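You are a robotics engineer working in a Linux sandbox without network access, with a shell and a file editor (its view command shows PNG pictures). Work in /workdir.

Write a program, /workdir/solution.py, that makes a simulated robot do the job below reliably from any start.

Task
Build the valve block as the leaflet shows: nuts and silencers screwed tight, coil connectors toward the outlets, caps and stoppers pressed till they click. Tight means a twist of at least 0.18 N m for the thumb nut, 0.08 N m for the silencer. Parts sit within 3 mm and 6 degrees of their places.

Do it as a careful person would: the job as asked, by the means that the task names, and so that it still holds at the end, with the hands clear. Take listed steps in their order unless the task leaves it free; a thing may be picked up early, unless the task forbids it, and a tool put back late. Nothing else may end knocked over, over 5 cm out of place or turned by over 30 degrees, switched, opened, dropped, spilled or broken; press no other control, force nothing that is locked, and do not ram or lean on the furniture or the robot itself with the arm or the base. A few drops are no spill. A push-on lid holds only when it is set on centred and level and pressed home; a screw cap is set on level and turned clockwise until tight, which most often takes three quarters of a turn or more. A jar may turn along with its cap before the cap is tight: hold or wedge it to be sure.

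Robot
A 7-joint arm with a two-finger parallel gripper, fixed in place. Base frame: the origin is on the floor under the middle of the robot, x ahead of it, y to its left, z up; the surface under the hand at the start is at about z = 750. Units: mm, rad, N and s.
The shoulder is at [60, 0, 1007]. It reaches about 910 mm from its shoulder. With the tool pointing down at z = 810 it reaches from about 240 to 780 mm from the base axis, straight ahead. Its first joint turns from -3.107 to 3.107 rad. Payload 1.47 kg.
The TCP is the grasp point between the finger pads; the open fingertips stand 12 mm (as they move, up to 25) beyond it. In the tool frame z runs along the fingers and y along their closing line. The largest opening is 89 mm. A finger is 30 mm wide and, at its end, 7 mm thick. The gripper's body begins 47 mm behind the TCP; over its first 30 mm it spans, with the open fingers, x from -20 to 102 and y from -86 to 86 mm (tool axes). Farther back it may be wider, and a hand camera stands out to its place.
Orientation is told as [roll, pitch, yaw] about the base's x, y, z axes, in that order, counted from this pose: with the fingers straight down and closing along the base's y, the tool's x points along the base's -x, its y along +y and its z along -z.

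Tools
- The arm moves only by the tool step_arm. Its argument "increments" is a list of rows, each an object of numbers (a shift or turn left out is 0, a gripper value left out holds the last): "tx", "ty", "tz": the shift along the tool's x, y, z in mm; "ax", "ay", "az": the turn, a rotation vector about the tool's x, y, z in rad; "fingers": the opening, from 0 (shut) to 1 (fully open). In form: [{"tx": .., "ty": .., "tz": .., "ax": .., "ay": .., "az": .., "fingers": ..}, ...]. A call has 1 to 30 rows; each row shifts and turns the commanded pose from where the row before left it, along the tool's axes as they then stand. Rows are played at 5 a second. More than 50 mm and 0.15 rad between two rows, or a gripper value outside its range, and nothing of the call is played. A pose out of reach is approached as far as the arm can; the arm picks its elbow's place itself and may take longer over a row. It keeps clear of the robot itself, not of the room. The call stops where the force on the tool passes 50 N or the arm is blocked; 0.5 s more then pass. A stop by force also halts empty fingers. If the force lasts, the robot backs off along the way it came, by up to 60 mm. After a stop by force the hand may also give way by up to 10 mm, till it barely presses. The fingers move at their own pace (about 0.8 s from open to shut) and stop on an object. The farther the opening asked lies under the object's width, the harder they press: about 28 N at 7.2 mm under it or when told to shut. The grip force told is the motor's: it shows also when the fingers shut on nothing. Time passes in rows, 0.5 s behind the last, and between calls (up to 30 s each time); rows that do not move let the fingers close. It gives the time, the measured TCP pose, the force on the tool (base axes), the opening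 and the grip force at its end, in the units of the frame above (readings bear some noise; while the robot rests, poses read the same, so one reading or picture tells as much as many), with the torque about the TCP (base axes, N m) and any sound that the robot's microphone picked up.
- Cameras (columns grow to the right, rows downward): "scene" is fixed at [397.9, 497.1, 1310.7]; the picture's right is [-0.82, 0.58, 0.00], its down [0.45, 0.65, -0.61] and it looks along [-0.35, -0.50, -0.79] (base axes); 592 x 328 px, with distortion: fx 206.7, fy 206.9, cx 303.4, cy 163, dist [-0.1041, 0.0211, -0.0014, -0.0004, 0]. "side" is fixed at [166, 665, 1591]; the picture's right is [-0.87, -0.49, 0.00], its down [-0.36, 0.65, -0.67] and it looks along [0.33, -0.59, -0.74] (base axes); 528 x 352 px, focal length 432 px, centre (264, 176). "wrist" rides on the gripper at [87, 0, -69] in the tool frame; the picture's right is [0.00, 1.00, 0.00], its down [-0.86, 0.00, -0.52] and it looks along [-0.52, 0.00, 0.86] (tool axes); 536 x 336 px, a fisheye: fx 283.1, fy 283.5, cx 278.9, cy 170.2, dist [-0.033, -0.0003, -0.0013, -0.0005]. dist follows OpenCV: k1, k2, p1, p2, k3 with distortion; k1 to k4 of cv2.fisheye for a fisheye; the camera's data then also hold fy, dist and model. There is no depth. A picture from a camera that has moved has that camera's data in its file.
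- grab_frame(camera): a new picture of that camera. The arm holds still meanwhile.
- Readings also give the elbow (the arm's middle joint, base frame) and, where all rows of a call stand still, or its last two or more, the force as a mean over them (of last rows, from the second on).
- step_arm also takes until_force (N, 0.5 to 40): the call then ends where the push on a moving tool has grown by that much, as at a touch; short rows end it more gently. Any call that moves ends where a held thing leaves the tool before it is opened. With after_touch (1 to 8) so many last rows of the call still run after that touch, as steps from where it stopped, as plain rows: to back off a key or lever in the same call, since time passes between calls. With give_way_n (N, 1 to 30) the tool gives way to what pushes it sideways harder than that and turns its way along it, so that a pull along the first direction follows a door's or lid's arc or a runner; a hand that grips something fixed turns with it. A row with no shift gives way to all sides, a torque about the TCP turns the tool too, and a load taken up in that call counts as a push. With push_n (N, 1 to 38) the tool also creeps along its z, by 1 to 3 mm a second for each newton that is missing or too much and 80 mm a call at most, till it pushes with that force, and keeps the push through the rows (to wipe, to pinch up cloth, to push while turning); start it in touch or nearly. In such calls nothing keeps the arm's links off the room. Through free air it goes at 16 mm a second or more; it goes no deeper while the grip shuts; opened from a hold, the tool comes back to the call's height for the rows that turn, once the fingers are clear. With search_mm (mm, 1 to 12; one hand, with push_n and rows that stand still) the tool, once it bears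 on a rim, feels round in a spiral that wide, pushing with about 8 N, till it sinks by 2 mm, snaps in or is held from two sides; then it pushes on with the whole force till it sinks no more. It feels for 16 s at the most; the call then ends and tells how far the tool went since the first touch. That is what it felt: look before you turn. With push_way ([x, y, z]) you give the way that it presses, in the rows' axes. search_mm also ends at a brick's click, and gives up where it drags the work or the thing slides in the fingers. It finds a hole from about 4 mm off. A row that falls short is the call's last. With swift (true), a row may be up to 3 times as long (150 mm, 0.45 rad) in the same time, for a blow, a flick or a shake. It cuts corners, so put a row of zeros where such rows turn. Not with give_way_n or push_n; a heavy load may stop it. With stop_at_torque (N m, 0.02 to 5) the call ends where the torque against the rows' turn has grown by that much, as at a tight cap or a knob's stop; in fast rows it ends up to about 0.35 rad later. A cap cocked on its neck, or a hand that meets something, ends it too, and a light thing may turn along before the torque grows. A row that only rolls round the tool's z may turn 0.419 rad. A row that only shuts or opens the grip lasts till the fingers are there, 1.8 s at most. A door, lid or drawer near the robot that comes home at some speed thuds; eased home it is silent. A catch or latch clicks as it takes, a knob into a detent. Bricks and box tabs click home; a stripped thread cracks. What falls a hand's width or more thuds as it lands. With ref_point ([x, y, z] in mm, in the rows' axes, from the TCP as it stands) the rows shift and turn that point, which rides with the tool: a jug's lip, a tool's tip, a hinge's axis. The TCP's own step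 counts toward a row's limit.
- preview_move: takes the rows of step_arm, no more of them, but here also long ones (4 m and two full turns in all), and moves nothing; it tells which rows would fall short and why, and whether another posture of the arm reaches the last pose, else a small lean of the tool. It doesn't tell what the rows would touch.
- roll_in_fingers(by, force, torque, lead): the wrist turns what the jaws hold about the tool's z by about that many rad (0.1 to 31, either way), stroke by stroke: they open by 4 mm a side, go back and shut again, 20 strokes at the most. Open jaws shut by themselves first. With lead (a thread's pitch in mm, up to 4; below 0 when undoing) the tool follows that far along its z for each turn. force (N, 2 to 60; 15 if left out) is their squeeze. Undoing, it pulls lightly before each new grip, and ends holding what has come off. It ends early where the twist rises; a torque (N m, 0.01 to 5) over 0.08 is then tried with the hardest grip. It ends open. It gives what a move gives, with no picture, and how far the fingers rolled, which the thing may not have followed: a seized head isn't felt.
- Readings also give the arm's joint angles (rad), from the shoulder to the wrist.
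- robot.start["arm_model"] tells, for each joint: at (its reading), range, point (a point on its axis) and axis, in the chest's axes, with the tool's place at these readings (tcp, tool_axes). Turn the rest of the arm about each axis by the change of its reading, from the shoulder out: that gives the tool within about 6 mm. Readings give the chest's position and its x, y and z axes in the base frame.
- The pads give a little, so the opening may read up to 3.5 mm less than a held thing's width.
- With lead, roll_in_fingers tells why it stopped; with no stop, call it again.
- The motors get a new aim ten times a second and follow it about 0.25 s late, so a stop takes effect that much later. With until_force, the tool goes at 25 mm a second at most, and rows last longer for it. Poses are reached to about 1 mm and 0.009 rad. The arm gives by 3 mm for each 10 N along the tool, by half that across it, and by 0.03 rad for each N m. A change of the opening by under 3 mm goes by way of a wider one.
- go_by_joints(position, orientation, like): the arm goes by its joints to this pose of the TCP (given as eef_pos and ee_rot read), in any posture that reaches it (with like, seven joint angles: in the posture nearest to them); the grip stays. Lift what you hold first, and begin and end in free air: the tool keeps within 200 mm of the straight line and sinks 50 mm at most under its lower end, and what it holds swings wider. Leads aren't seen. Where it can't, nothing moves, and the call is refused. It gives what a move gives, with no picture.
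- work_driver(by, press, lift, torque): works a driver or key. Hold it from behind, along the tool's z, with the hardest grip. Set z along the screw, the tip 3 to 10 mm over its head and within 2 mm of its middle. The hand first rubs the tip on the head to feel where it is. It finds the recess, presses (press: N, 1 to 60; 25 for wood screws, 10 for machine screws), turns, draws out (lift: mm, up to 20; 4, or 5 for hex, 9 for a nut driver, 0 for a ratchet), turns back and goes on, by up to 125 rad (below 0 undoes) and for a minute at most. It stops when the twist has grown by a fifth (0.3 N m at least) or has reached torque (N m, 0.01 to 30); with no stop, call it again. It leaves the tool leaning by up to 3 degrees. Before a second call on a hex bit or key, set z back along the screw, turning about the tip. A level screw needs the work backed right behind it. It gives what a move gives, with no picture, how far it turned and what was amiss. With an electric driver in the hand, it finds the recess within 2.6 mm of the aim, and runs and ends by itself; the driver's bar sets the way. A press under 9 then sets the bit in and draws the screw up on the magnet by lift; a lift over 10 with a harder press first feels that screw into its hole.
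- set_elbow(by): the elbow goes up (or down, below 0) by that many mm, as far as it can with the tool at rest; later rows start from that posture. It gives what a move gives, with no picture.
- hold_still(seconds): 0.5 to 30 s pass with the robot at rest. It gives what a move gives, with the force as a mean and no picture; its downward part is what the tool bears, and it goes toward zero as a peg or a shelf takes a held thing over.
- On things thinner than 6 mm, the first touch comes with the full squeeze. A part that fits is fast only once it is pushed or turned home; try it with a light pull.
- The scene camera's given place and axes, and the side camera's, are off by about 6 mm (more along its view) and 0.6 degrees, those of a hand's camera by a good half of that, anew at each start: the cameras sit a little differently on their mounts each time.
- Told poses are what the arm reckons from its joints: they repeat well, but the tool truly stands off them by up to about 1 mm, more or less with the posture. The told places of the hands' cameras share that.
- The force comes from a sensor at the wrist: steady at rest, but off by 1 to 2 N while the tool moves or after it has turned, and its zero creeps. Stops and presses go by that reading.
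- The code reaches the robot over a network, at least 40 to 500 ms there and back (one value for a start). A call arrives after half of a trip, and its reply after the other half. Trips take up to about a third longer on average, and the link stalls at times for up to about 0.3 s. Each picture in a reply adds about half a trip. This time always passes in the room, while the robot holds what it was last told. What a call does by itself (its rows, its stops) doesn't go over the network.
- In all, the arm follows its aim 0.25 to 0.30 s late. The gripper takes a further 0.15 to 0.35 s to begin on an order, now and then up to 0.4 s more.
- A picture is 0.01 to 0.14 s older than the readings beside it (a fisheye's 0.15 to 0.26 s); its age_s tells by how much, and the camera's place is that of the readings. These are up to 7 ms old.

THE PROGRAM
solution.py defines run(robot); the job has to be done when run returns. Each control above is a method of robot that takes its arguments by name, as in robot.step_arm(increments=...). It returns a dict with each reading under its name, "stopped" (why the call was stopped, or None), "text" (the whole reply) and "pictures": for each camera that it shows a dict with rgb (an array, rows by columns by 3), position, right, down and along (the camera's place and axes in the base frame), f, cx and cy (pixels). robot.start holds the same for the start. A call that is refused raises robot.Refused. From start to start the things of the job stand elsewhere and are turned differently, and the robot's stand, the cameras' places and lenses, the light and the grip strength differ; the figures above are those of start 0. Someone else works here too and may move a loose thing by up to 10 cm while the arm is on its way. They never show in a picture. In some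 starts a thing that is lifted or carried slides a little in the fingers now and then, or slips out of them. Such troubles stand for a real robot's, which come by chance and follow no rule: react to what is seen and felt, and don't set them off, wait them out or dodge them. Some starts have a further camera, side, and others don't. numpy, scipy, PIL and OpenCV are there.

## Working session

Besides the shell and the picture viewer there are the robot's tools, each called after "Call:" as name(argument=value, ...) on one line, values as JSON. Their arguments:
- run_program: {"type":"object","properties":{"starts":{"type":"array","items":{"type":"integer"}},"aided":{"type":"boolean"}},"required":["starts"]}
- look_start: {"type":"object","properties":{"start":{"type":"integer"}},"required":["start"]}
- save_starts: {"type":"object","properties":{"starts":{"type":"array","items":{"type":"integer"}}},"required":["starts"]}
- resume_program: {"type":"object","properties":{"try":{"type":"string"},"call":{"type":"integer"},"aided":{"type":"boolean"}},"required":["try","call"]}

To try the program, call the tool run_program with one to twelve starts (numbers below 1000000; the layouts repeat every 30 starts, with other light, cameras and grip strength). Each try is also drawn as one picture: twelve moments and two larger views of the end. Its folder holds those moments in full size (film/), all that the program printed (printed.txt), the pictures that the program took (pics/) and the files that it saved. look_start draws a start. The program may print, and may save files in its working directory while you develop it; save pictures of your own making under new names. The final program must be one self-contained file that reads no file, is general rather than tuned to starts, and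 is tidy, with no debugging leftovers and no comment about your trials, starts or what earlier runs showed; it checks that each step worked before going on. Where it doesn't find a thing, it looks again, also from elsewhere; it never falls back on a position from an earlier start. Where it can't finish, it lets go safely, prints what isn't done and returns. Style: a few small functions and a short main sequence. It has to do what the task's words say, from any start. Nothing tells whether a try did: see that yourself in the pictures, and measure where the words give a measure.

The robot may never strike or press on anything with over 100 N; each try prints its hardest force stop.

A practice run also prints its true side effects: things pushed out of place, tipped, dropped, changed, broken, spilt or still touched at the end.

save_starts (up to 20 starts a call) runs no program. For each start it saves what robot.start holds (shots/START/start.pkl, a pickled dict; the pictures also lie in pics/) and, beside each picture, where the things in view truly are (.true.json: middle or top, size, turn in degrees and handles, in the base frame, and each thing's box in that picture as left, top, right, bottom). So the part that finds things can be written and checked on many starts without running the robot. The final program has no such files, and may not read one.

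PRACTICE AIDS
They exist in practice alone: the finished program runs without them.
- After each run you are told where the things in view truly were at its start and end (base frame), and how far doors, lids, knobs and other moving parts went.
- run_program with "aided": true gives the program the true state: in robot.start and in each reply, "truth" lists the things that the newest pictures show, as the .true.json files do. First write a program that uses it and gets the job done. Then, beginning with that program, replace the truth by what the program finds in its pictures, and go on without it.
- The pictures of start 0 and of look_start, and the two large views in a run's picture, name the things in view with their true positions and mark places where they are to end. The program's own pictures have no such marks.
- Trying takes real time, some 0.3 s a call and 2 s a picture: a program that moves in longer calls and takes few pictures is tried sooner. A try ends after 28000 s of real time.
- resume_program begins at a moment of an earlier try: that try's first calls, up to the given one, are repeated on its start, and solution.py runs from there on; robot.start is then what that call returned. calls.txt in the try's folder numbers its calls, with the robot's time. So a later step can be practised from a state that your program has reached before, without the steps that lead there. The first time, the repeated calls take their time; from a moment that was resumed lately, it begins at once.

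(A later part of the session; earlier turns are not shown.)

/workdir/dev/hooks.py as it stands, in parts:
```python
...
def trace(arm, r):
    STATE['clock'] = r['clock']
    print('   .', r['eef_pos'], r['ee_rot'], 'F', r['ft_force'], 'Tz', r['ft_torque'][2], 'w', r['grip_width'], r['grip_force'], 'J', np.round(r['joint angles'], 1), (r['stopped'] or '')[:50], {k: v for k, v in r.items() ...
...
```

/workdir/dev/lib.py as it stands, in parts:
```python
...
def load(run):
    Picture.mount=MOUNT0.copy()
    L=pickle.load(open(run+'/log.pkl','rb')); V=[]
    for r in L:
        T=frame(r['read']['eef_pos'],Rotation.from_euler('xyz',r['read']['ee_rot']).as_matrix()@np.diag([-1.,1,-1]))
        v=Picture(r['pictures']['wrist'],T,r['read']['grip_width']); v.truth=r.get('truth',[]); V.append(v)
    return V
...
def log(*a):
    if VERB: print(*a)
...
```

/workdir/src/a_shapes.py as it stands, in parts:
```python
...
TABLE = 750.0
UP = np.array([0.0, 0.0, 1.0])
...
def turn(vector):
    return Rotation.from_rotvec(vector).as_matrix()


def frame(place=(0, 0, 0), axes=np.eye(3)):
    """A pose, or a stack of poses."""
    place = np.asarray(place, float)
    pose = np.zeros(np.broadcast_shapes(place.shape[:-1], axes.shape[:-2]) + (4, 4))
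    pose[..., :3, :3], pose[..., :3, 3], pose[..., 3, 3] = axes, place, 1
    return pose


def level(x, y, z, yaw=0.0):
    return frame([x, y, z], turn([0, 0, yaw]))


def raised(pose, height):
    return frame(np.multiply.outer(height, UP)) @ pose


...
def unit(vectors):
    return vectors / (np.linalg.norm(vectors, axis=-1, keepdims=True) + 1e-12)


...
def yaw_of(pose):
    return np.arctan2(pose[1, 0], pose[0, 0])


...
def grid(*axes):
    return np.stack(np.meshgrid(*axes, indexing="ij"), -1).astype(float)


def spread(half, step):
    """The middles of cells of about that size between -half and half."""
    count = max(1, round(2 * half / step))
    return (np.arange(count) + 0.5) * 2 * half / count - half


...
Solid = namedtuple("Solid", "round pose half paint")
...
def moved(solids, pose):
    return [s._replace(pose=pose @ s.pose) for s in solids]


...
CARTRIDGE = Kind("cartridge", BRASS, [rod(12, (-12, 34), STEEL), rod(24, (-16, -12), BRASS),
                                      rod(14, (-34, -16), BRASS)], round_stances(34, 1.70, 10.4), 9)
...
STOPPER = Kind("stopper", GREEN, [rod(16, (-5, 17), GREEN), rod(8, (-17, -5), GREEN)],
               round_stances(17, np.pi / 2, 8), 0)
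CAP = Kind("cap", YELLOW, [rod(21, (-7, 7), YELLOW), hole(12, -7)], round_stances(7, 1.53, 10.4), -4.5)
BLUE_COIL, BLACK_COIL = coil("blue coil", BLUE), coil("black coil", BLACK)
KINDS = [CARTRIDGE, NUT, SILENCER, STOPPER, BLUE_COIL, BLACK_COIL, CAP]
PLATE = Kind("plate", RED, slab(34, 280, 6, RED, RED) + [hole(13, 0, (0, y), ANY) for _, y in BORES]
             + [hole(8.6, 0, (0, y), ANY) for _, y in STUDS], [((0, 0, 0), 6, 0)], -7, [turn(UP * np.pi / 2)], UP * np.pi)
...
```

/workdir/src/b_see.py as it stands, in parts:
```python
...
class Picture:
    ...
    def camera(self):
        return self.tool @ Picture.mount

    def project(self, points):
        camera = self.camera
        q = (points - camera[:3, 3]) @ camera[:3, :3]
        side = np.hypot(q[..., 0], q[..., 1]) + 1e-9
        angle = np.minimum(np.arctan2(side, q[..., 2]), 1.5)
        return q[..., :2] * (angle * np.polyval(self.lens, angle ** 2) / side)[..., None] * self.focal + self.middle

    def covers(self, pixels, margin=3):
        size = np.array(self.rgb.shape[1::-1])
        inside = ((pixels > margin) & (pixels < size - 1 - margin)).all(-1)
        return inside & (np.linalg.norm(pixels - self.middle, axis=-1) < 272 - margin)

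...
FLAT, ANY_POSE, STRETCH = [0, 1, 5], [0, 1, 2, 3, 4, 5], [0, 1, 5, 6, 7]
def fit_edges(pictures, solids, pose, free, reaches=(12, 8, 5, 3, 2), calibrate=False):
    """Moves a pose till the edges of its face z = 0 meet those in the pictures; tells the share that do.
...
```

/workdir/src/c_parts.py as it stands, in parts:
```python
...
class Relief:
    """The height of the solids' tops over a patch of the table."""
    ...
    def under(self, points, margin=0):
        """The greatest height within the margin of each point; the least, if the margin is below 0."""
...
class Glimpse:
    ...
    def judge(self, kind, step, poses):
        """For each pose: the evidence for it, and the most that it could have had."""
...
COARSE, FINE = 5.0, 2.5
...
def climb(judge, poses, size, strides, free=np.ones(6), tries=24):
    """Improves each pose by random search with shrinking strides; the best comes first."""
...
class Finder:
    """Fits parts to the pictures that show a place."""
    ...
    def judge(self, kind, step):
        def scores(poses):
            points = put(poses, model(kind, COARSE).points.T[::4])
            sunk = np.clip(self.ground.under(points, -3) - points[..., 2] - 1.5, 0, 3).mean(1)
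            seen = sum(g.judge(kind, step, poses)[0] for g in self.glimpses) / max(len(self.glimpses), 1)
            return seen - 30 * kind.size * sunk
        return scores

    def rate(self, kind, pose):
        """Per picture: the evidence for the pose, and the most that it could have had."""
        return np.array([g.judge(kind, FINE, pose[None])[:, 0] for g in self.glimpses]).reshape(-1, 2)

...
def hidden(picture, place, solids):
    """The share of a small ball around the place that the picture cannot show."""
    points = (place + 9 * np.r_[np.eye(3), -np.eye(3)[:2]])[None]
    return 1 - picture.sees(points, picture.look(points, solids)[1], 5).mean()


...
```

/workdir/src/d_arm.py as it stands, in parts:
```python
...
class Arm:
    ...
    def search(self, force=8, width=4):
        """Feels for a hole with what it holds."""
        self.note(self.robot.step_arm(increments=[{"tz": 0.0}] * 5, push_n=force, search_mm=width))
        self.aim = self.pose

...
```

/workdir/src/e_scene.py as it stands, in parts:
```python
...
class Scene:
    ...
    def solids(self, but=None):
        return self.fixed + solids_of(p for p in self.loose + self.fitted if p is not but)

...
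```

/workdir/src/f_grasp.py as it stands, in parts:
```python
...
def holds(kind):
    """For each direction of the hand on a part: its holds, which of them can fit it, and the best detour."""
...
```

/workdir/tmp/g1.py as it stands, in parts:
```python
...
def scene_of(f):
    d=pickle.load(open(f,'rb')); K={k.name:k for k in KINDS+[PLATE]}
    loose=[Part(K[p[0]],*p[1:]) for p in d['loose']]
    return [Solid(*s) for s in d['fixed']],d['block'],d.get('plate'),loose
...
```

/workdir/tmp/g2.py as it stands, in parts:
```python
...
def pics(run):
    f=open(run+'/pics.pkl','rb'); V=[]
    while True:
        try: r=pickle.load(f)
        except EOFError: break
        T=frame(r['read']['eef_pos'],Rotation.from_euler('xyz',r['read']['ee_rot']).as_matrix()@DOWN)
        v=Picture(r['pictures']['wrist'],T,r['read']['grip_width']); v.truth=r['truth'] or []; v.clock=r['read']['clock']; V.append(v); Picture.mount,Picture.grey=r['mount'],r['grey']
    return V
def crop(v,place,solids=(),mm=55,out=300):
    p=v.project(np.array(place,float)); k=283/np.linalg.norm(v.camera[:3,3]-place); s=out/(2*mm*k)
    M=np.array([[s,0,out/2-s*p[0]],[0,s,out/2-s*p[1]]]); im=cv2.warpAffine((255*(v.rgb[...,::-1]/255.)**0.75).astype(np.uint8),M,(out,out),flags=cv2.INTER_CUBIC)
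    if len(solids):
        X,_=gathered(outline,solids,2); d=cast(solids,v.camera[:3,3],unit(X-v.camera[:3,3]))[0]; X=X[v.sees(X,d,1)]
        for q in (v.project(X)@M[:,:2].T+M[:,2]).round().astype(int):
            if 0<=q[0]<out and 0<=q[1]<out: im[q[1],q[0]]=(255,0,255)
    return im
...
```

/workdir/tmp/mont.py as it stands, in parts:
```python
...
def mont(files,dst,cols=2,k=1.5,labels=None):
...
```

```bash
cd /workdir && sed -n 175,240p runs/016_start17/log.txt | cut -c1-260; cat runs/016_start17/printed.txt; tail -5 runs/016_start17/calls.txt
```

```text
   . [565.5, 180.3, 877.0] [0.002, 0.002, -2.754] F [-0.1, 0.0, -0.2] Tz -0.01 w 20.7 0.0 J [ 0.3  0.3  0.1  1.9 -0.   0.9 -0. ]  
   . picture 41
   . [523.8, 96.5, 880.9] [-0.003, 0.396, -3.037] F [0.2, 0.2, 0.1] Tz -0.02 w 20.7 0.1 J [ 0.2 -0.1  0.   2.5 -0.1  0.3  0.2]  
   . picture 42
   . [483.7, 212.0, 881.0] [-0.002, 0.4, -2.558] F [0.7, 0.2, -0.1] Tz 0.0 w 20.7 0.1 J [ 0.4 -0.1  0.1  2.5  0.2  0.3 -0.3]  
   . picture 43
[212] SEATED? cartridge [ 0.62 -0.2  -0.97] tilt 0.0 q 0.486 TRUE cartridge [566.0, 181.0, 798.0] y36.0 t0 [565.97 180.72 798.  ]
   . [588.1, 171.5, 930.2] [-0.002, 0.401, -2.684] F [0.4, 0.3, 0.0] Tz -0.02 w 20.7 0.0 J [ 0.3  0.1  0.   2.2  0.1  0.5 -0.3]  
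   . picture 44
   . [660.7, 50.1, 937.4] [0.002, 0.098, 3.112] F [0.1, 0.0, -0.1] Tz 0.0 w 20.7 0.2 J [ 0.2  0.4 -0.1  1.6  0.1  1.   0.1]  
   . picture 45
[218] plate [663.53 128.98 772.66] [0. 0. 0.] 0.94
[218] refit plate [663.53 128.98 772.66] moved [0.1  0.06 0.49] st 0 q 0.943 TRUE ing plate [663.0, 129.0, 769.0] y-90.0 t0
[218] grasp plate cost 66.587 w 34.0 46.0 direct False lean 0.0 stretch 538.538 wind 1.75
   . [663.9, 110.9, 809.3] [0.0, 0.0, 1.574] F [-0.1, 1.0, -0.1] Tz -0.04 w 46.1 0.2 J [ 0.4  0.7 -0.3  1.6  0.3  0.9  1.6]  
   . picture 46
[225] stayed 0.965 [-0.11 -1.45  0.  ] -0.001
   . [663.4, 111.4, 790.2] [0.0, 0.0, 1.574] F [0.0, 0.0, -0.1] Tz 0.0 w 46.1 0.0 J [ 0.4  0.7 -0.3  1.6  0.3  0.9  1.6]  
   . [663.6, 111.3, 790.3] [0.0, 0.0, 1.574] F [0.1, -0.1, 0.1] Tz 0.04 w 34.0 23.7 J [ 0.4  0.7 -0.3  1.6  0.3  0.9  1.6]  
[229] gripped 34.0 off [0.01 0.32 0.38]
   . [663.5, 111.2, 809.9] [0.0, 0.002, 1.574] F [0.1, 0.0, -1.6] Tz -0.01 w 34.0 24.2 J [ 0.4  0.7 -0.3  1.6  0.3  0.9  1.6]  
[230] rest [390.   359.72 756.  ] lean 0.0 drop 1.66 stretch 402.216 wind 2.173
   . [393.6, 342.4, 795.5] [0.002, 0.0, 1.764] F [0.1, -0.3, -1.1] Tz 0.0 w 34.0 24.0 J [ 1.   0.3 -0.2  2.2  0.1  0.6  2.1]  
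   . picture 47
[234] hold plate shift [ 2.08  0.01 -0.51] turn [-0.41  0.13  0.04] q 0.921 TRUE [-0.48  1.09  3.86] 0 w 34.0
   . [394.2, 342.8, 775.1] [0.0, 0.0, 1.764] F [-0.2, 0.1, -0.1] Tz -0.01 w 34.0 23.7 J [ 1.   0.4 -0.2  2.2  0.1  0.6  2.1] stopped in row 12: the force on the tool changed b 
[238] set down True [ 0.75  0.42 -0.2 ]
   . [394.2, 342.8, 775.1] [0.0, 0.0, 1.764] F [0.1, 0.2, -0.1] Tz -0.01 w 42.8 0.0 J [ 1.   0.4 -0.2  2.2  0.1  0.6  2.1]  
   . [394.4, 342.7, 800.7] [0.0, 0.0, 1.764] F [0.2, 0.2, -0.2] Tz 0.0 w 42.8 0.0 J [ 1.   0.3 -0.2  2.2  0.1  0.7  2.1]  
   . [395.6, 318.7, 916.4] [-0.002, -0.152, 1.791] F [0.1, 0.1, -0.2] Tz 0.0 w 42.8 0.1 J [ 0.9 -0.  -0.2  2.2  0.2  0.9  2. ]  
   . picture 48
   . [411.6, 443.3, 913.7] [0.0, 0.396, 2.283] F [0.0, -0.1, 0.2] Tz 0.0 w 42.8 0.1 J [ 1.1  0.5 -0.1  1.6 -0.3  1.2  2. ]  
   . picture 49
[246] plate [391.08 359.55 757.2 ] [0.   0.   0.19] 0.96
[246] refit plate [391.08 359.55 757.2 ] moved [ 1.08 -0.17  1.2 ] st 0 q 0.958 TRUE ing plate [390.0, 360.0, 753.0] y-79.0 t0
[246] grasp plate cost 15.232 w 34.0 46.0 direct True lean 0.0 stretch 413.014 wind 2.205
   . [391.1, 359.1, 794.5] [0.0, 0.002, 1.765] F [0.1, 0.2, 0.0] Tz -0.01 w 45.6 0.2 J [ 1.   0.3 -0.1  2.2  0.1  0.7  2.2]  
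   . picture 50
[251] stayed 0.962 [ 0.14 -1.21  0.  ] 0.0
   . [391.3, 359.2, 774.7] [0.0, 0.002, 1.765] F [0.1, 0.0, -0.1] Tz 0.01 w 45.6 0.1 J [ 0.9  0.4 -0.1  2.2  0.1  0.6  2.2]  
   . [391.3, 359.4, 775.2] [0.0, 0.0, 1.765] F [-0.3, 0.1, 2.2] Tz 0.1 w 34.0 24.0 J [ 0.9  0.4 -0.1  2.2  0.1  0.6  2.1]  
[255] gripped 34.0 off [ 0.22 -0.15  0.74]
   . [390.9, 359.3, 795.1] [-0.002, 0.002, 1.765] F [0.1, 0.0, -0.1] Tz 0.0 w 24.5 0.0 J [ 1.   0.3 -0.1  2.2  0.1  0.7  2.2]  
   . [391.1, 359.6, 794.5] [-0.002, 0.002, 1.765] F [0.0, 0.2, -0.1] Tz -0.01 w 46.4 0.0 J [ 1.   0.3 -0.1  2.2  0.1  0.6  2.2]  
[257] TROUBLE the fingers do not hold the plate
   . [395.8, 347.2, 967.6] [-0.002, 0.098, 2.274] F [0.0, -0.5, 0.1] Tz 0.01 w 46.4 0.1 J [ 0.9  0.1 -0.1  2.  -0.1  1.1  1.8]  
   . picture 51
   . [403.4, 452.8, 958.6] [0.004, -0.148, -2.557] F [-0.1, -0.7, 0.0] Tz 0.01 w 46.4 0.2 J [0.9 0.5 0.  1.4 0.  1.4 0.3]  
   . picture 52
   . [299.2, 383.2, 958.0] [-0.004, -0.15, -1.11] F [-0.3, 1.0, -0.1] Tz -0.03 w 46.4 0.0 J [ 0.9  0.   0.2  2.  -0.1  1.2 -0.9]  
   . picture 53
   . [356.5, 271.1, 958.3] [0.0, -0.147, 0.344] F [0.0, 3.8, -0.4] Tz -0.17 w 46.4 0.1 J [ 0.8 -0.3 -0.1  2.4 -0.1  0.9 -2.7]  
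   . picture 54
   . [500.8, 127.2, 941.2] [0.082, 0.086, 2.805] F [0.0, -0.6, 0.1] Tz 0.02 w 0.0 19.1 J [ 0.3 -0.   0.   2.1 -0.1  1.   0.7]  
   . [541.0, 88.3, 935.7] [0.0, 0.152, 1.745] F [0.0, -0.1, 0.0] Tz -0.01 w 0.0 19.1 J [ 0.3  0.1 -0.   2.  -0.2  1.   1.7]  
   . picture 55
   . [581.7, -294.6, 932.2] [-0.001, 0.398, 2.63] F [0.3, -0.6, 0.2] Tz 0.02 w 0.0 19.0 J [-0.2  0.2 -0.3  2.   0.1  0.5 -0.1]  
   . picture 56
   . [576.1, -67.0, 932.7] [0.002, 0.398, 3.021] F [0.5, -0.8, 0.2] Tz 0.05 w 0.0 19.1 J [ 0.  -0.  -0.1  2.3 -0.   0.4 -0. ]  
   . picture 57
   . [579.5, 161.9, 933.4] [-0.002, 0.399, -2.829] F [0.5, -0.8, 0.0] Tz 0.06 w 0.0 19.1 J [ 0.2  0.1  0.1  2.2  0.   0.5 -0. ]  
   . picture 58
   . [588.0, 392.8, 932.8] [0.007, 0.401, -2.492] F [0.9, -0.7, 0.1] Tz 0.08 w 0.0 18.8 J [ 0.5  0.4  0.2  1.8 -0.1  0.6  0.1]  
   . picture 59
   . [550.3, 112.5, 934.3] [0.0, 0.155, -1.326] F [0.7, 0.7, -0.3] Tz 0.01 w 0.0 19.3 J [-0.1  0.2  0.3  2.   0.1  1.  -1.7]  
   . picture 60
Not done: no plate was found
352 469.9 s grab_frame
353 470.1 s preview_move
354 473.0 s step_arm
355 473.1 s grab_frame
356 478.7 s step_arm
```

View /workdir/runs/016_start17/film.png

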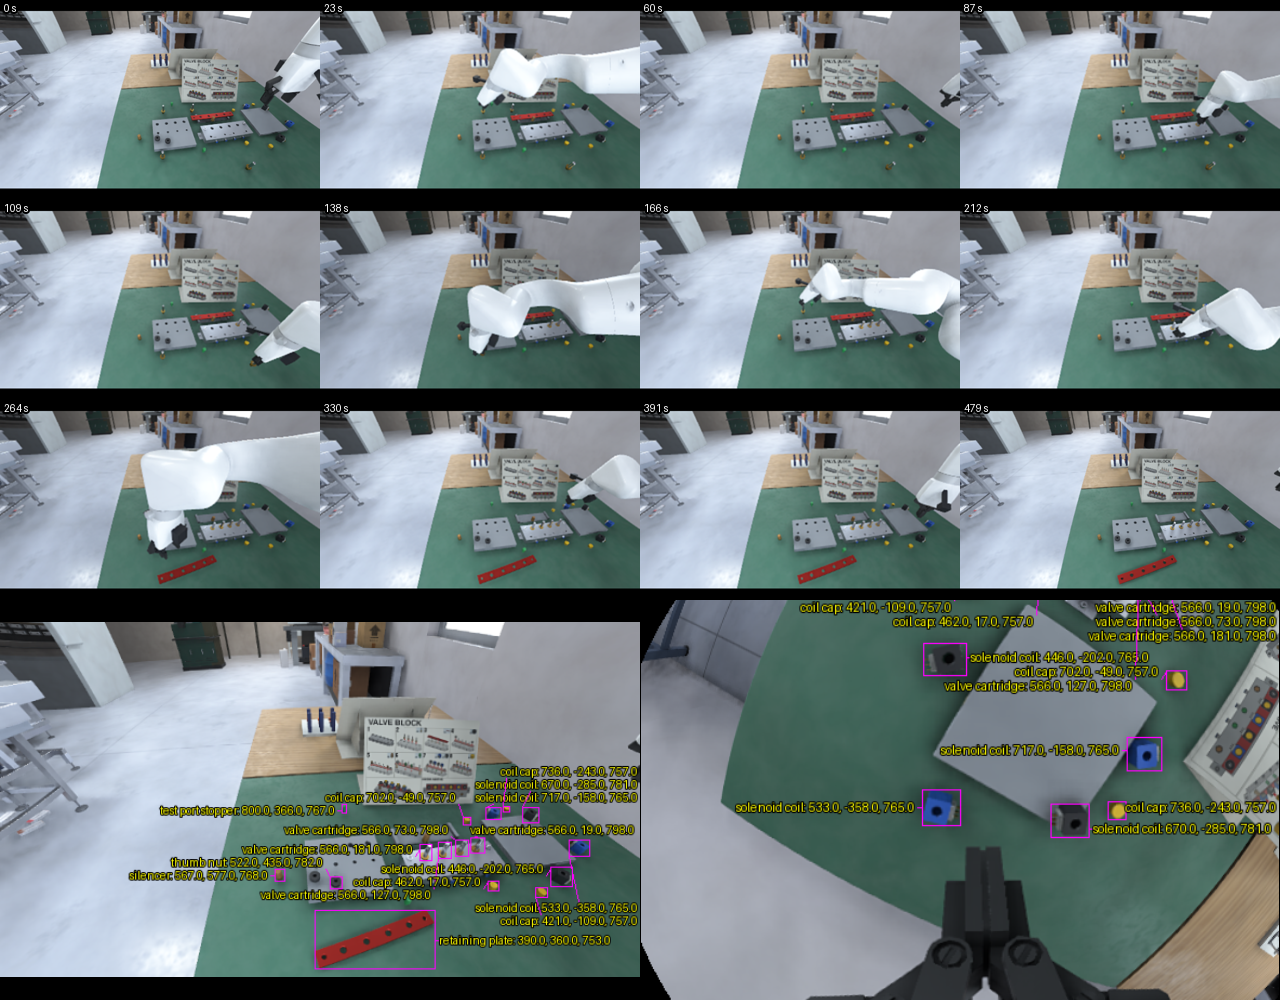

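```bash
cd /workdir && cat tmp/g1.py | head -30; cat tmp/mont.py; grep -n "SEATED.*coil" -B3 runs/016_start14/log.txt | grep -E "picture|SEATED" | cut -c1-200
```

```text
exec(open('/workdir/dev/lib.py').read())
def scene_of(f):
    d=pickle.load(open(f,'rb')); K={k.name:k for k in KINDS+[PLATE]}
    loose=[Part(K[p[0]],*p[1:]) for p in d['loose']]
    return [Solid(*s) for s in d['fixed']],d['block'],d.get('plate'),loose
def desc(t): return f"{np.degrees(np.arccos(min(1,-t[2,2]))):.0f}{'up' if t[2,0]>0.01 else 'dn'} r{np.degrees(np.arcsin(t[2,1])):.0f}"
if __name__=='__main__':
  t=time.time()
  for k in KINDS+[PLATE]: print(k.name,k.width,len(holds(k)),sum(len(h.poses) for h in holds(k)),sum(h.direct.sum() for h in holds(k)),round(time.time()-t,1))
  for f in sorted(glob.glob('/workdir/runs/01[34]_start*/s0.pkl')):
    fixed,block,plate,loose=scene_of(f); n=int(f.split('start')[1].split('/')[0]); loose.append(Part(PLATE,plate))
    loose+=[Part(CAP,frame([450,-100,757],turn([np.pi,0,0])),2)]*(n==99)
    order=[CARTRIDGE,PLATE,NUT,SILENCER,STOPPER,BLUE_COIL,BLACK_COIL,CAP]
    loose.sort(key=lambda p:(order.index(p.kind),p.stance!=0)); start=frame([550,0,900],hand_axes(np.pi)); slot=block@level(20,27,25); t0=time.time(); nd=0
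    for i,p in enumerate(loose):
        solids=fixed+solids_of(loose[i+1:]); t=time.time(); out=''; q=p
        for step in range(4):
            g=plan_grasp(q,slot,Relief(solids,q.pose[:3,3],330,1),start)
            if g.hold is None: out+=' NONE'; break
            tool=g.pose@g.hold
            out+=f" | c{g.cost:.0f} gap{(g.opening-g.width)/2:.1f} w{g.width:.0f} {desc(tool)}"
            if g.direct: break
            _,pose=plan_rest(p.kind,g,slot,solids,tool); q=Part(p.kind,pose,nearest_stance(p.kind,pose)[0])
            out+=f" -> {pose[:2,3].round()} {desc(pose@g.hold)} drop {hanging(g.rest@g.hold,g.width):.1f}"
        if p.stance!=0 and (p.kind.round or p.stance is None) or g.width>p.kind.width+1 or 'w4' in out or 'NONE' in out or (step==0 and g.cost>35) or 'gap6' not in out.split('->')[0] and step: print(n%30,p.kind.name,p.pose[:3,3].round(),'st',p.stance,out,f'{time.time()-t:.1f}s')
        nd+=step
    print(n%30,'regrasps',nd,round(time.time()-t0,1),'s')
import cv2,sys,numpy as np
def mont(files,dst,cols=2,k=1.5,labels=None):
    ims=[]
    for i,f in enumerate(files):
        im=cv2.imread(f) if isinstance(f,str) else f
        im=cv2.resize(im,None,fx=k,fy=k,interpolation=cv2.INTER_CUBIC)
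        cv2.putText(im,(labels[i] if labels else (f if isinstance(f,str) else str(i)))[-40:],(4,14),0,0.45,(0,255,255),1)
        ims.append(im)
    h=max(i.shape[0] for i in ims); w=max(i.shape[1] for i in ims)
    rows=(len(ims)+cols-1)//cols
    M=np.zeros((rows*h,cols*w,3),np.uint8)
    for i,im in enumerate(ims):
        M[i//cols*h:i//cols*h+im.shape[0],i%cols*w:i%cols*w+im.shape[1]]=im
    cv2.imwrite(dst,M)
if __name__=='__main__':
    mont(sys.argv[4:],sys.argv[1],int(sys.argv[2]),float(sys.argv[3]))
547-   . picture 126
549-   . picture 127
550:[1178] SEATED? blue coil [ 0.55  0.16 -0.05] tilt 89.356 q 0.606 TRUE noid coil [559.0, -31.0, 807.0] y92.0 t180 [564.46 -31.14 807.  ]
578-   . picture 135
580-   . picture 136
581:[1230] SEATED? black coil [ 0.09 -0.01 -0.72] tilt 0.0 q 0.363 TRUE noid coil [560.0, 23.0, 807.0] y-90.0 t0 [564.51  22.86 807.  ]
630-   . picture 148
632-   . picture 149
633:[1314] SEATED? blue coil [1.   0.56 0.21] tilt 89.86 q 0.572 TRUE noid coil [560.0, 77.0, 807.0] y90.0 t180 [564.56  76.86 807.  ]
```

```bash
cd /workdir && cat > tmp/h1.py <<'E'
exec(open('/workdir/tmp/g2.py').read().split("if __name__")[0])
ims=[];lab=[]
for run,pls in (('016_start14',[(560,-31,807),(560,77,807)]),('016_start21',[(610,-81,807),(610,27,807)])):
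    V=pics('/workdir/runs/'+run)
    for pl in pls:
        W=[v for v in V if v.clock>1020 and v.covers(v.project(np.array(pl,float)),30) and any(np.linalg.norm(np.array(t['centre'])-pl)<4 for t in v.truth)]
        W=[v for v in W if hidden(v,np.array(pl,float),[])<0.1 and v.camera[0,3]<pl[0]-30]
        W.sort(key=lambda v:np.linalg.norm(v.camera[:3,3]-pl))
        for v in W[:4]: ims.append(crop(v,pl,mm=35)); lab.append(run[4:]+f' {v.clock:.0f}')
mont(ims,'/workdir/tmp/a.png',4,1,lab)
E
python3 tmp/h1.py
```

```text
Traceback (most recent call last):
  File "/workdir/tmp/h1.py", line 1, in <module>
    exec(open('/workdir/tmp/g2.py').read().split("if __name__")[0])
    ~~~~^^^^^^^^^^^^^^^^^^^^^^^^^^^^^^^^^^^^^^^^^^^^^^^^^^^^^^^^^^^
  File "<string>", line 1
    exec(open('/workdir/tmp/g1.py').read().split("
                                                 ^
SyntaxError: unterminated string literal (detected at line 1)
```

```bash
cd /workdir && python3 - <<'E'
g1=open('tmp/g1.py').read().split("if __name__")[0].split('\n',1)[1]
g2=open('tmp/g2.py').read().split('\n',1)[1].split("if __name__")[0]
open('dev/lib.py','a').write(g1+g2+"def trace(*a): pass\n")
E
sed -i "1s#.*#exec(open('/workdir/dev/lib.py').read())#" tmp/h1.py; python3 tmp/h1.py
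```

```text
(no output)
```

View /workdir/tmp/a.png

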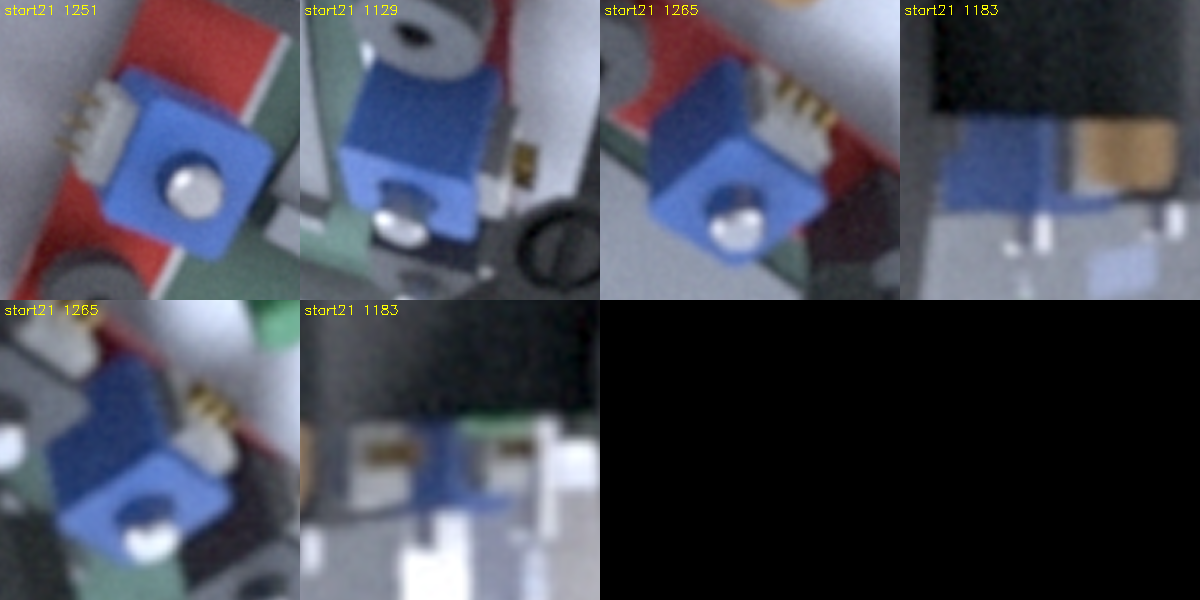

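```bash
cd /workdir && cat > tmp/h1.py <<'E'
exec(open('/workdir/dev/lib.py').read())
ims=[];lab=[]
for run,tilt in (('016_start14',180),('016_start21',0),('016_start5',0)):
    V=pics('/workdir/runs/'+run); C=[]
    for v in V:
        for t in v.truth:
            if 'solenoid' in t['name'] and abs(t['tilt']-tilt)<2:
                pl=np.array(t['centre'],float); a=np.radians(t['yaw']+90); x=np.array([np.cos(a),np.sin(a),0]); w=unit(v.camera[:3,3]-pl); d=np.linalg.norm(v.camera[:3,3]-pl)
                if v.covers(v.project(pl),30) and hidden(v,pl,[])<0.1 and d<230 and v.rgb[tuple(v.project(pl+[0,0,8]).astype(int)[::-1])][2]>80: C.append((w[2]+d/400+0.5*(abs(w@x)<0.3),v,pl,t))
    C.sort(key=lambda c:c[0])
    for _,v,pl,t in C[:(8 if tilt else 4)]:
        P=frame(pl,turn([0,0,np.radians(t['yaw']+90)])); 
        if tilt: P=frame(pl,turn([0,0,np.radians(t['yaw']-90)]))
        P=P@frame([6,0,0])
        ims.append(crop(v,pl,moved(BLUE_COIL.solids[:2],P) if len(ims)%2 else (),mm=35)); lab.append(run[4:]+f' {v.clock:.0f} t{tilt}')
mont(ims,'/workdir/tmp/a.png',4,1,lab)
E
python3 tmp/h1.py
```

```text
(no output)
```

View /workdir/tmp/a.png

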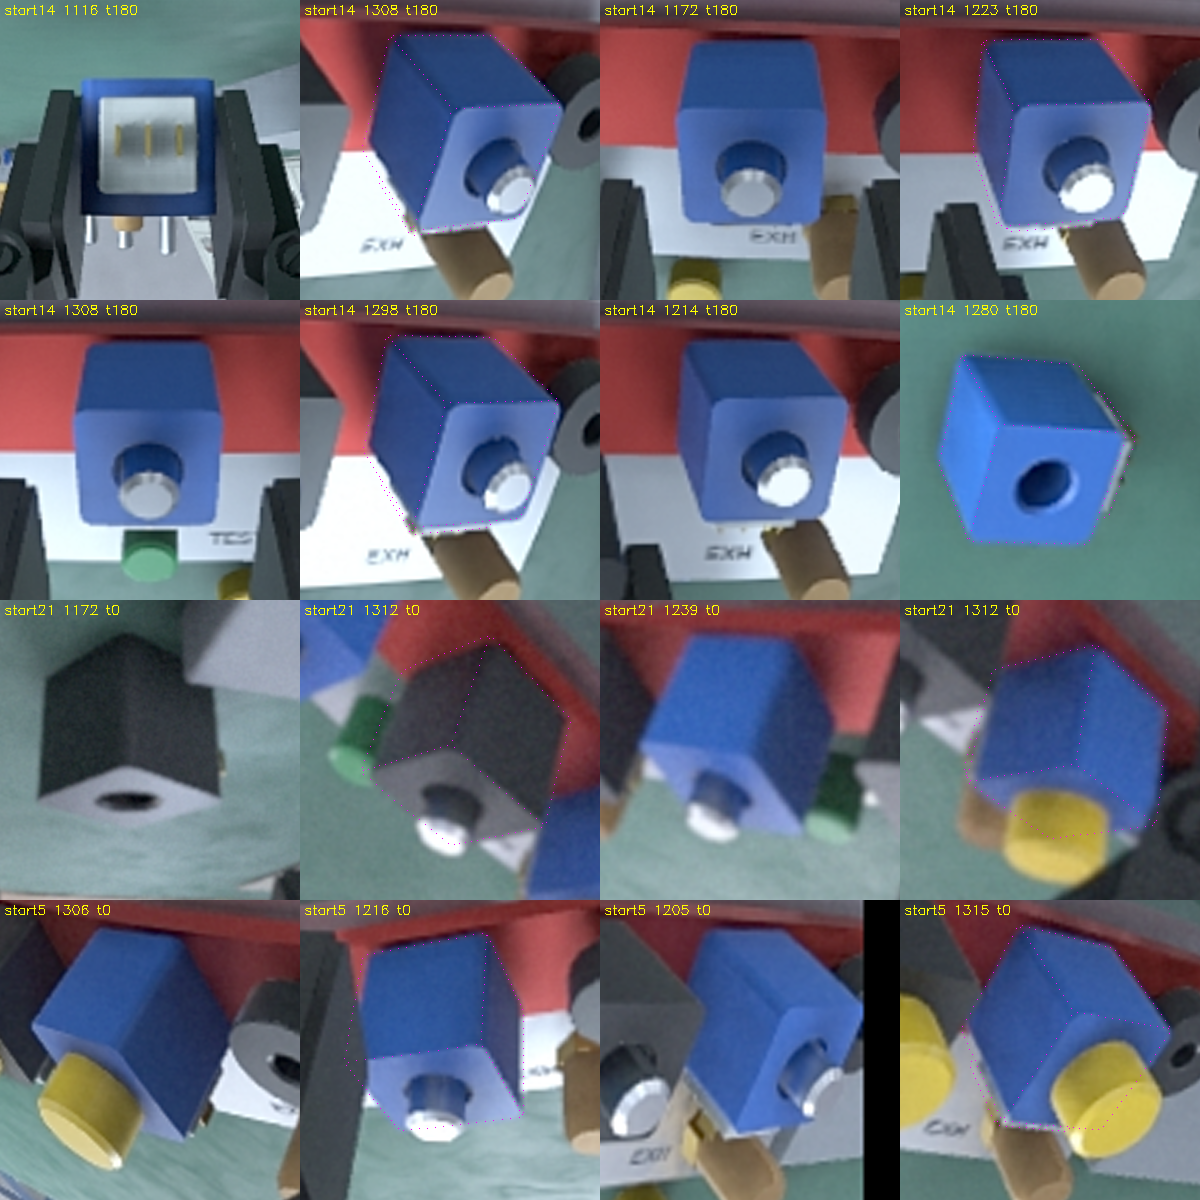

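```bash
cd /workdir && cat > tmp/h2.py <<'E'
exec(open('/workdir/dev/lib.py').read())
import collections
C=collections.Counter()
for s in range(30):
    seen={}
    for f in glob.glob(f'/workdir/shots/{s}/**/*.true.json',recursive=True):
        d=json.load(open(f)); d=d if isinstance(d,list) else d.get('things',d)
        for t in d:
            seen[(t['name'],tuple(t.get('centre',t.get('top',[]))))]=t
    for (n,c),t in seen.items(): C[n,round(t['tilt']/15)*15]+=1
for k in sorted(C): print(k,C[k])
ims=[];lab=[]
for run in ('016_start14','016_start21','016_start5','016_start27'):
    V=pics('/workdir/runs/'+run); f=open(f'/workdir/runs/{run}/holds.pkl','rb')
    while True:
        try: h=pickle.load(f)
        except EOFError: break
        if h['kind']=='blue coil' and h['t']:
            v=V[h['n']]; ims.append(crop(v,(v.tool@h['expected'])[:3,3],mm=28)); lab.append(f"{run[4:]} t{h['t']['tilt']}")
mont(ims[:12],'/workdir/tmp/a.png',4,1,lab)
E
python3 tmp/h2.py
```

```text
('coil cap', 0) 110
('coil cap', 90) 4
('coil cap', 180) 4
('retaining plate', 0) 30
('silencer', 0) 26
('silencer', 30) 1
('silencer', 90) 3
('solenoid coil', 0) 104
('solenoid coil', 15) 1
('solenoid coil', 30) 3
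('solenoid coil', 45) 1
('solenoid coil', 90) 11
('test port stopper', 0) 29
('test port stopper', 90) 1
('thumb nut', 0) 32
('valve cartridge', 0) 114
('valve cartridge', 60) 2
('valve cartridge', 105) 4
```

View /workdir/tmp/a.png

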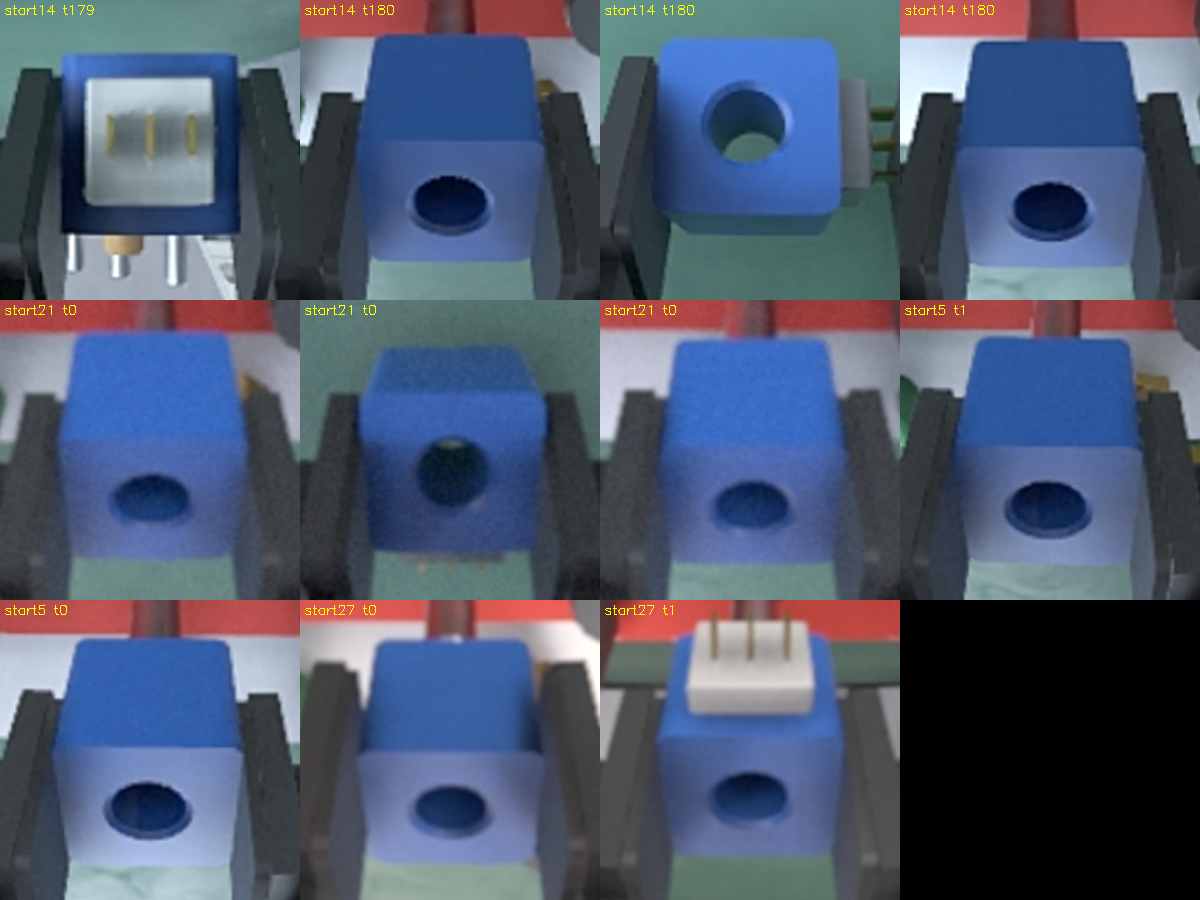

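```bash
cd /workdir && cat > tmp/h3.py <<'E'
exec(open('/workdir/dev/lib.py').read())
for f in sorted(glob.glob('/workdir/runs/01[34]_start*/s0.pkl')):
    fixed,block,plate,loose=scene_of(f); n=int(f.split('start')[1].split('/')[0])
    T=[]
    for g in glob.glob(f'/workdir/shots/{n%30}/**/*.true.json',recursive=True):
        d=json.load(open(g)); T+=d if isinstance(d,list) else d.get('things',d)
    R=Relief(fixed,(550,0),(400,700),2)
    for p in loose:
        if not p.kind.round and p.stance!=0:
            t=min(T,key=lambda t:np.linalg.norm(np.array(t['centre'])-p.pose[:3,3]))
            c=p.pose[:3,3]; pts=c+grid(spread(80,2),spread(80,2),[0]).reshape(-1,3); hi=pts[R.under(pts)>TABLE+5]
            near=hi[np.linalg.norm(hi-c,axis=1).argmin()]-c if len(hi) else None
            a=np.radians(t['yaw']); bx=np.array([np.cos(a),np.sin(a),0])
            print(n%30,p.kind.name,c.round(),'st',p.stance,'x',p.pose[:3,0],'z',p.pose[:3,2],'nearest raised',near,'| true',t['centre'],t['yaw'],t['tilt'],'top if conn-up',np.cross(bx,-UP) if p.stance==1 else '')
E
python3 tmp/h3.py; python3 -c "
import json,glob
f=glob.glob('/workdir/shots/14/**/*.true.json',recursive=True)[0]; d=json.load(open(f)); print([t for t in d if 'solen' in t['name']])"
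```

```text
12 black coil [ 732. -221.  766.] st None x [-0.43  0.89 -0.14] z [-0.08  0.11  0.99] nearest raised [ -1. -25.   0.] | true [734.0, -225.0, 767.0] 26.0 6 top if conn-up 
11 blue coil [ 454. -228.  765.] st 2 x [-0.97 -0.23 -0.  ] z [ 0.23 -0.97  0.  ] nearest raised [ 33. -23.   0.] | true [459.0, -226.0, 765.0] -153.0 90 top if conn-up 
11 black coil [ 459. -392.  771.] st None x [ 0.77 -0.02  0.64] z [-0.63  0.07  0.77] nearest raised [17. -5.  0.] | true [454.0, -391.0, 767.0] -95.0 39 top if conn-up 
11 black coil [ 760. -365.  765.] st 2 x [ 0.55 -0.84  0.  ] z [-0.84 -0.55 -0.  ] nearest raised [27. 67.  0.] | true [757.0, -359.0, 765.0] -147.0 0 top if conn-up 
14 blue coil [ 650. -352.  765.] st 2 x [-0.78 -0.63 -0.  ] z [ 0.63 -0.78  0.  ] nearest raised [-23.  15.   0.] | true [654.0, -348.0, 765.0] 46.0 90 top if conn-up 
14 blue coil [ 496. -127.  765.] st 1 x [ 0.  0. -1.] z [-0.35  0.94  0.  ] nearest raised [29. 13.  0.] | true [496.0, -127.0, 771.0] 20.0 90 top if conn-up [-0.34  0.94  0.  ]
18 black coil [ 613. -154.  765.] st 2 x [ 0.99 -0.17  0.  ] z [-0.17 -0.99  0.  ] nearest raised [-23.  11.   0.] | true [606.0, -153.0, 765.0] -132.0 90 top if conn-up 
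20 blue coil [ 568. -220.  768.] st None x [-0.7   0.68  0.22] z [ 0.16 -0.15  0.98] nearest raised [-5.  7.  0.] | true [572.0, -224.0, 767.0] 46.0 14 top if conn-up 
25 blue coil [ 407. -193.  774.] st None x [0.67 0.71 0.23] z [-0.61  0.7  -0.36] nearest raised [21. -1.  0.] | true [404.0, -188.0, 771.0] -135.0 28 top if conn-up 
1 black coil [ 591. -162.  778.] st None x [ 0.96  0.25 -0.16] z [-0.03 -0.46 -0.89] nearest raised [ -1. -13.   0.] | true [585.0, -163.0, 778.0] -72.0 27 top if conn-up 
4 blue coil [ 606. -369.  771.] st None x [-0.49 -0.67  0.56] z [-0.33 -0.45 -0.83] nearest raised [ -1. -25.   0.] | true [610.0, -366.0, 767.0] 144.0 34 top if conn-up 
7 blue coil [ 745. -151.  765.] st 1 x [ 0.  0. -1.] z [ 0.1  -0.99 -0.  ] nearest raised [  7. -37.   0.] | true [744.0, -151.0, 771.0] 6.0 90 top if conn-up [-0.1   0.99  0.  ]Traceback (most recent call last):
  File "<string>", line 3, in <module>
    f=glob.glob('/workdir/shots/14/**/*.true.json',recursive=True)[0]; d=json.load(open(f)); print([t for t in d if 'solen' in t['name']])
                                                                                                                               ~^^^^^^^^
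TypeError: string indices must be integers, not 'str'
```

```bash
cd /workdir && cat > tmp/h4.py <<'E'
exec(open('/workdir/dev/lib.py').read())
import collections
K={k.name:k for k in KINDS+[PLATE]}; R=collections.defaultdict(list)
for run in sorted(glob.glob('/workdir/runs/016_*')):
    V=pics(run); f=open(run+'/holds.pkl','rb')
    while True:
        try: h=pickle.load(f)
        except EOFError: break
        kind=K[h['kind']]; v=V[h['n']]; pose=v.tool@h['expected']
        if h['true'] is None or np.linalg.norm(h['true'])>12 or v.tool[2,2]>-0.999 or abs(pose[2,2])<0.99: continue
        solids=[Solid(*s) for s in h['solids']]
        if kind is PLATE:
            p,m=fit_edges([v],PLATE.solids,pose,[2],(8,5,3,2)); R[kind.name].append((pose[2,3]-p[2,3],h['true'][2]-3)); continue
        s=np.arange(-4,12,0.25)
        sc=Finder([v],pose[:3,3],solids,55,solid_ground=False).judge(kind,FINE)(raised(pose,-s))
        R[kind.name].append((s[sc.argmax()],h['true'][2]))
for k,r in R.items():
    r=np.array(r); print(k,len(r),'err mean',(r[:,0]-r[:,1]).mean().round(2),'sd',(r[:,0]-r[:,1]).std().round(2),np.sort(r[:,0]-r[:,1])[[0,-1]], r[r[:,1]>1.5].tolist())
E
python3 tmp/h4.py
```

```text
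cartridge 33 err mean 0.11 sd 0.78 [-1.9  1.4] [[4.0, 2.803606491498954]]
plate 8 err mean 0.08 sd 0.97 [-1.44  1.7 ] []
thumb nut 8 err mean -0.38 sd 0.39 [-0.95  0.25] []
silencer 6 err mean 0.82 sd 0.85 [-0.8  1.6] []
stopper 6 err mean -1.81 sd 0.52 [-2.39 -0.9 ] []
blue coil 11 err mean 0.25 sd 0.64 [-0.76  1.28] [[2.25, 2.6005851967750004]]
black coil 9 err mean -0.03 sd 0.56 [-0.7   1.09] []
cap 12 err mean 0.05 sd 1.15 [-1.9   1.65] []
```

```bash
cd /workdir && cat > tmp/h5.py <<'E'
exec(open('/workdir/dev/lib.py').read())
import collections,re
K={k.name:k for k in KINDS+[PLATE]}; R=collections.defaultdict(list)
def upright(pictures,kind,pose,solids):
    if kind is PLATE: return fit_edges(pictures,PLATE.solids,pose,[2,3]+FLAT,(8,5,3,2))
    F=Finder(pictures,pose[:3,3],solids,solid_ground=False)
    P,_=climb(F.judge(kind,FINE),raised(pose,np.array([0,4.,8])),0.7*kind.size,np.geomspace(1.5,0.2,8),np.array([1,1,1,0,0,1]),16)
    s,m=F.rate(kind,P[0]).sum(0); return P[0],s/(m+200)
for run in sorted(glob.glob('/workdir/runs/016_*')):
    V=pics(run); f=open(run+'/holds.pkl','rb'); H=[]
    while True:
        try: H.append(pickle.load(f))
        except EOFError: break
    n=0
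    for l in open(run+'/log.txt'):
        if '. picture' in l: n=int(l.split()[-1])
        if 'SEATED' in l:
            h=[h for h in H if h['n']<n][-1]; kind=K[h['kind']]; c=np.array(l.rsplit('[',1)[1].strip(' ]\n').split(),float); c[2]-=2*(kind is STOPPER)
            block=pickle.load(open(run+'/now.pkl','rb'))['block']; slot=level(*c,yaw_of(block)); solids=[Solid(*s) for s in h['solids']]
            p,q=upright(V[n-2:n+1],kind,slot,solids); p2,q2=upright(V[n-2:n+1],kind,raised(slot,-6),solids)
            m=re.search(r' y(-?[\d.]+) t(\d+)',l); ty=(float(m[1])+90*(1 if m[2]!='180' else -1)) if m and not kind.round else 0
            # empty slot: the next slot of this kind along y
            _,q0=upright(V[n-2:n+1],kind,frame([0,54 if c[1]-block[1,3]<50 else 1e3,0])@slot,solids) if kind in (CARTRIDGE,BLUE_COIL,BLACK_COIL,CAP,STOPPER) and c[1]-block[1,3]<(0 if kind is STOPPER else 50) else (0,np.nan)
            R[kind.name].append([*(p[:3,3]-c),np.degrees(yaw_of(p))-ty if not kind.round else 0,q,p2[2,3]-c[2],q0,ty])
for k,r in R.items():
    r=np.array(r); print(k,len(r),'\n  mean',np.nanmean(r,0),'\n  min',np.nanmin(r,0),'\n  max',np.nanmax(r,0))
E
python3 tmp/h5.py 2>&1 | grep -v Warn | grep -v "r=np"
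```

```text
cartridge 32 
  mean [ 0.46 -0.12 -0.92  0.    0.49 -0.98 -0.22  0.  ] 
  min [-0.05 -1.03 -1.52  0.    0.44 -1.63 -0.24  0.  ] 
  max [ 1.15  0.46 -0.13  0.    0.53  0.01 -0.19  0.  ]
plate 7 
  mean [ 0.28 -0.43  0.08 -0.02  0.75 -0.07   nan  0.  ] 
  min [-0.64 -1.54 -1.32 -0.45  0.65 -1.32   nan  0.  ] 
  max [0.82 0.87 1.36 0.35 0.81 0.96  nan 0.  ]
thumb nut 14 
  mean [ 0.25 -0.16 -0.09  0.    0.53 -0.12   nan  0.  ] 
  min [-0.39 -1.07 -1.    0.    0.47 -1.01   nan  0.  ] 
  max [0.75 1.31 0.54 0.   0.58 0.53  nan 0.  ]
silencer 12 
  mean [ 0.27 -0.36 -1.74  0.    0.57 -1.78   nan  0.  ] 
  min [-0.58 -0.86 -1.78  0.    0.54 -1.85   nan  0.  ] 
  max [ 0.77  0.07 -1.66  0.    0.6  -1.73   nan  0.  ]
stopper 12 
  mean [ 0.34 -0.3   0.47  0.    0.57  0.44 -0.55  0.  ] 
  min [-0.15 -0.57  0.25  0.    0.53  0.28 -0.56  0.  ] 
  max [ 0.59  0.14  0.76  0.    0.6   0.71 -0.53  0.  ]
blue coil 11 
  mean [ 0.29 -0.03 -0.39 -0.01  0.52 -0.33 -0.47  0.27] 
  min [-0.26 -0.44 -1.3  -0.42  0.5  -1.18 -0.52  0.  ] 
  max [ 1.14  0.67  0.13  0.63  0.54  0.32 -0.43  2.  ]
black coil 9 
  mean [ 0.58 -0.19 -0.36 -0.36  0.36 -0.36 -0.44  0.11] 
  min [-0.31 -0.65 -1.06 -1.24  0.26 -1.17 -0.47  0.  ] 
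  max [ 1.33  0.21  0.54  0.32  0.41  0.48 -0.42  1.  ]
cap 12 
  mean [ 0.41 -0.26 -0.78  0.    0.73 -0.84 -0.47  0.  ] 
  min [-0.23 -0.73 -1.32  0.    0.66 -1.44 -0.51  0.  ] 
  max [ 0.78  0.13 -0.03  0.    0.83 -0.15 -0.44  0.  ]
```

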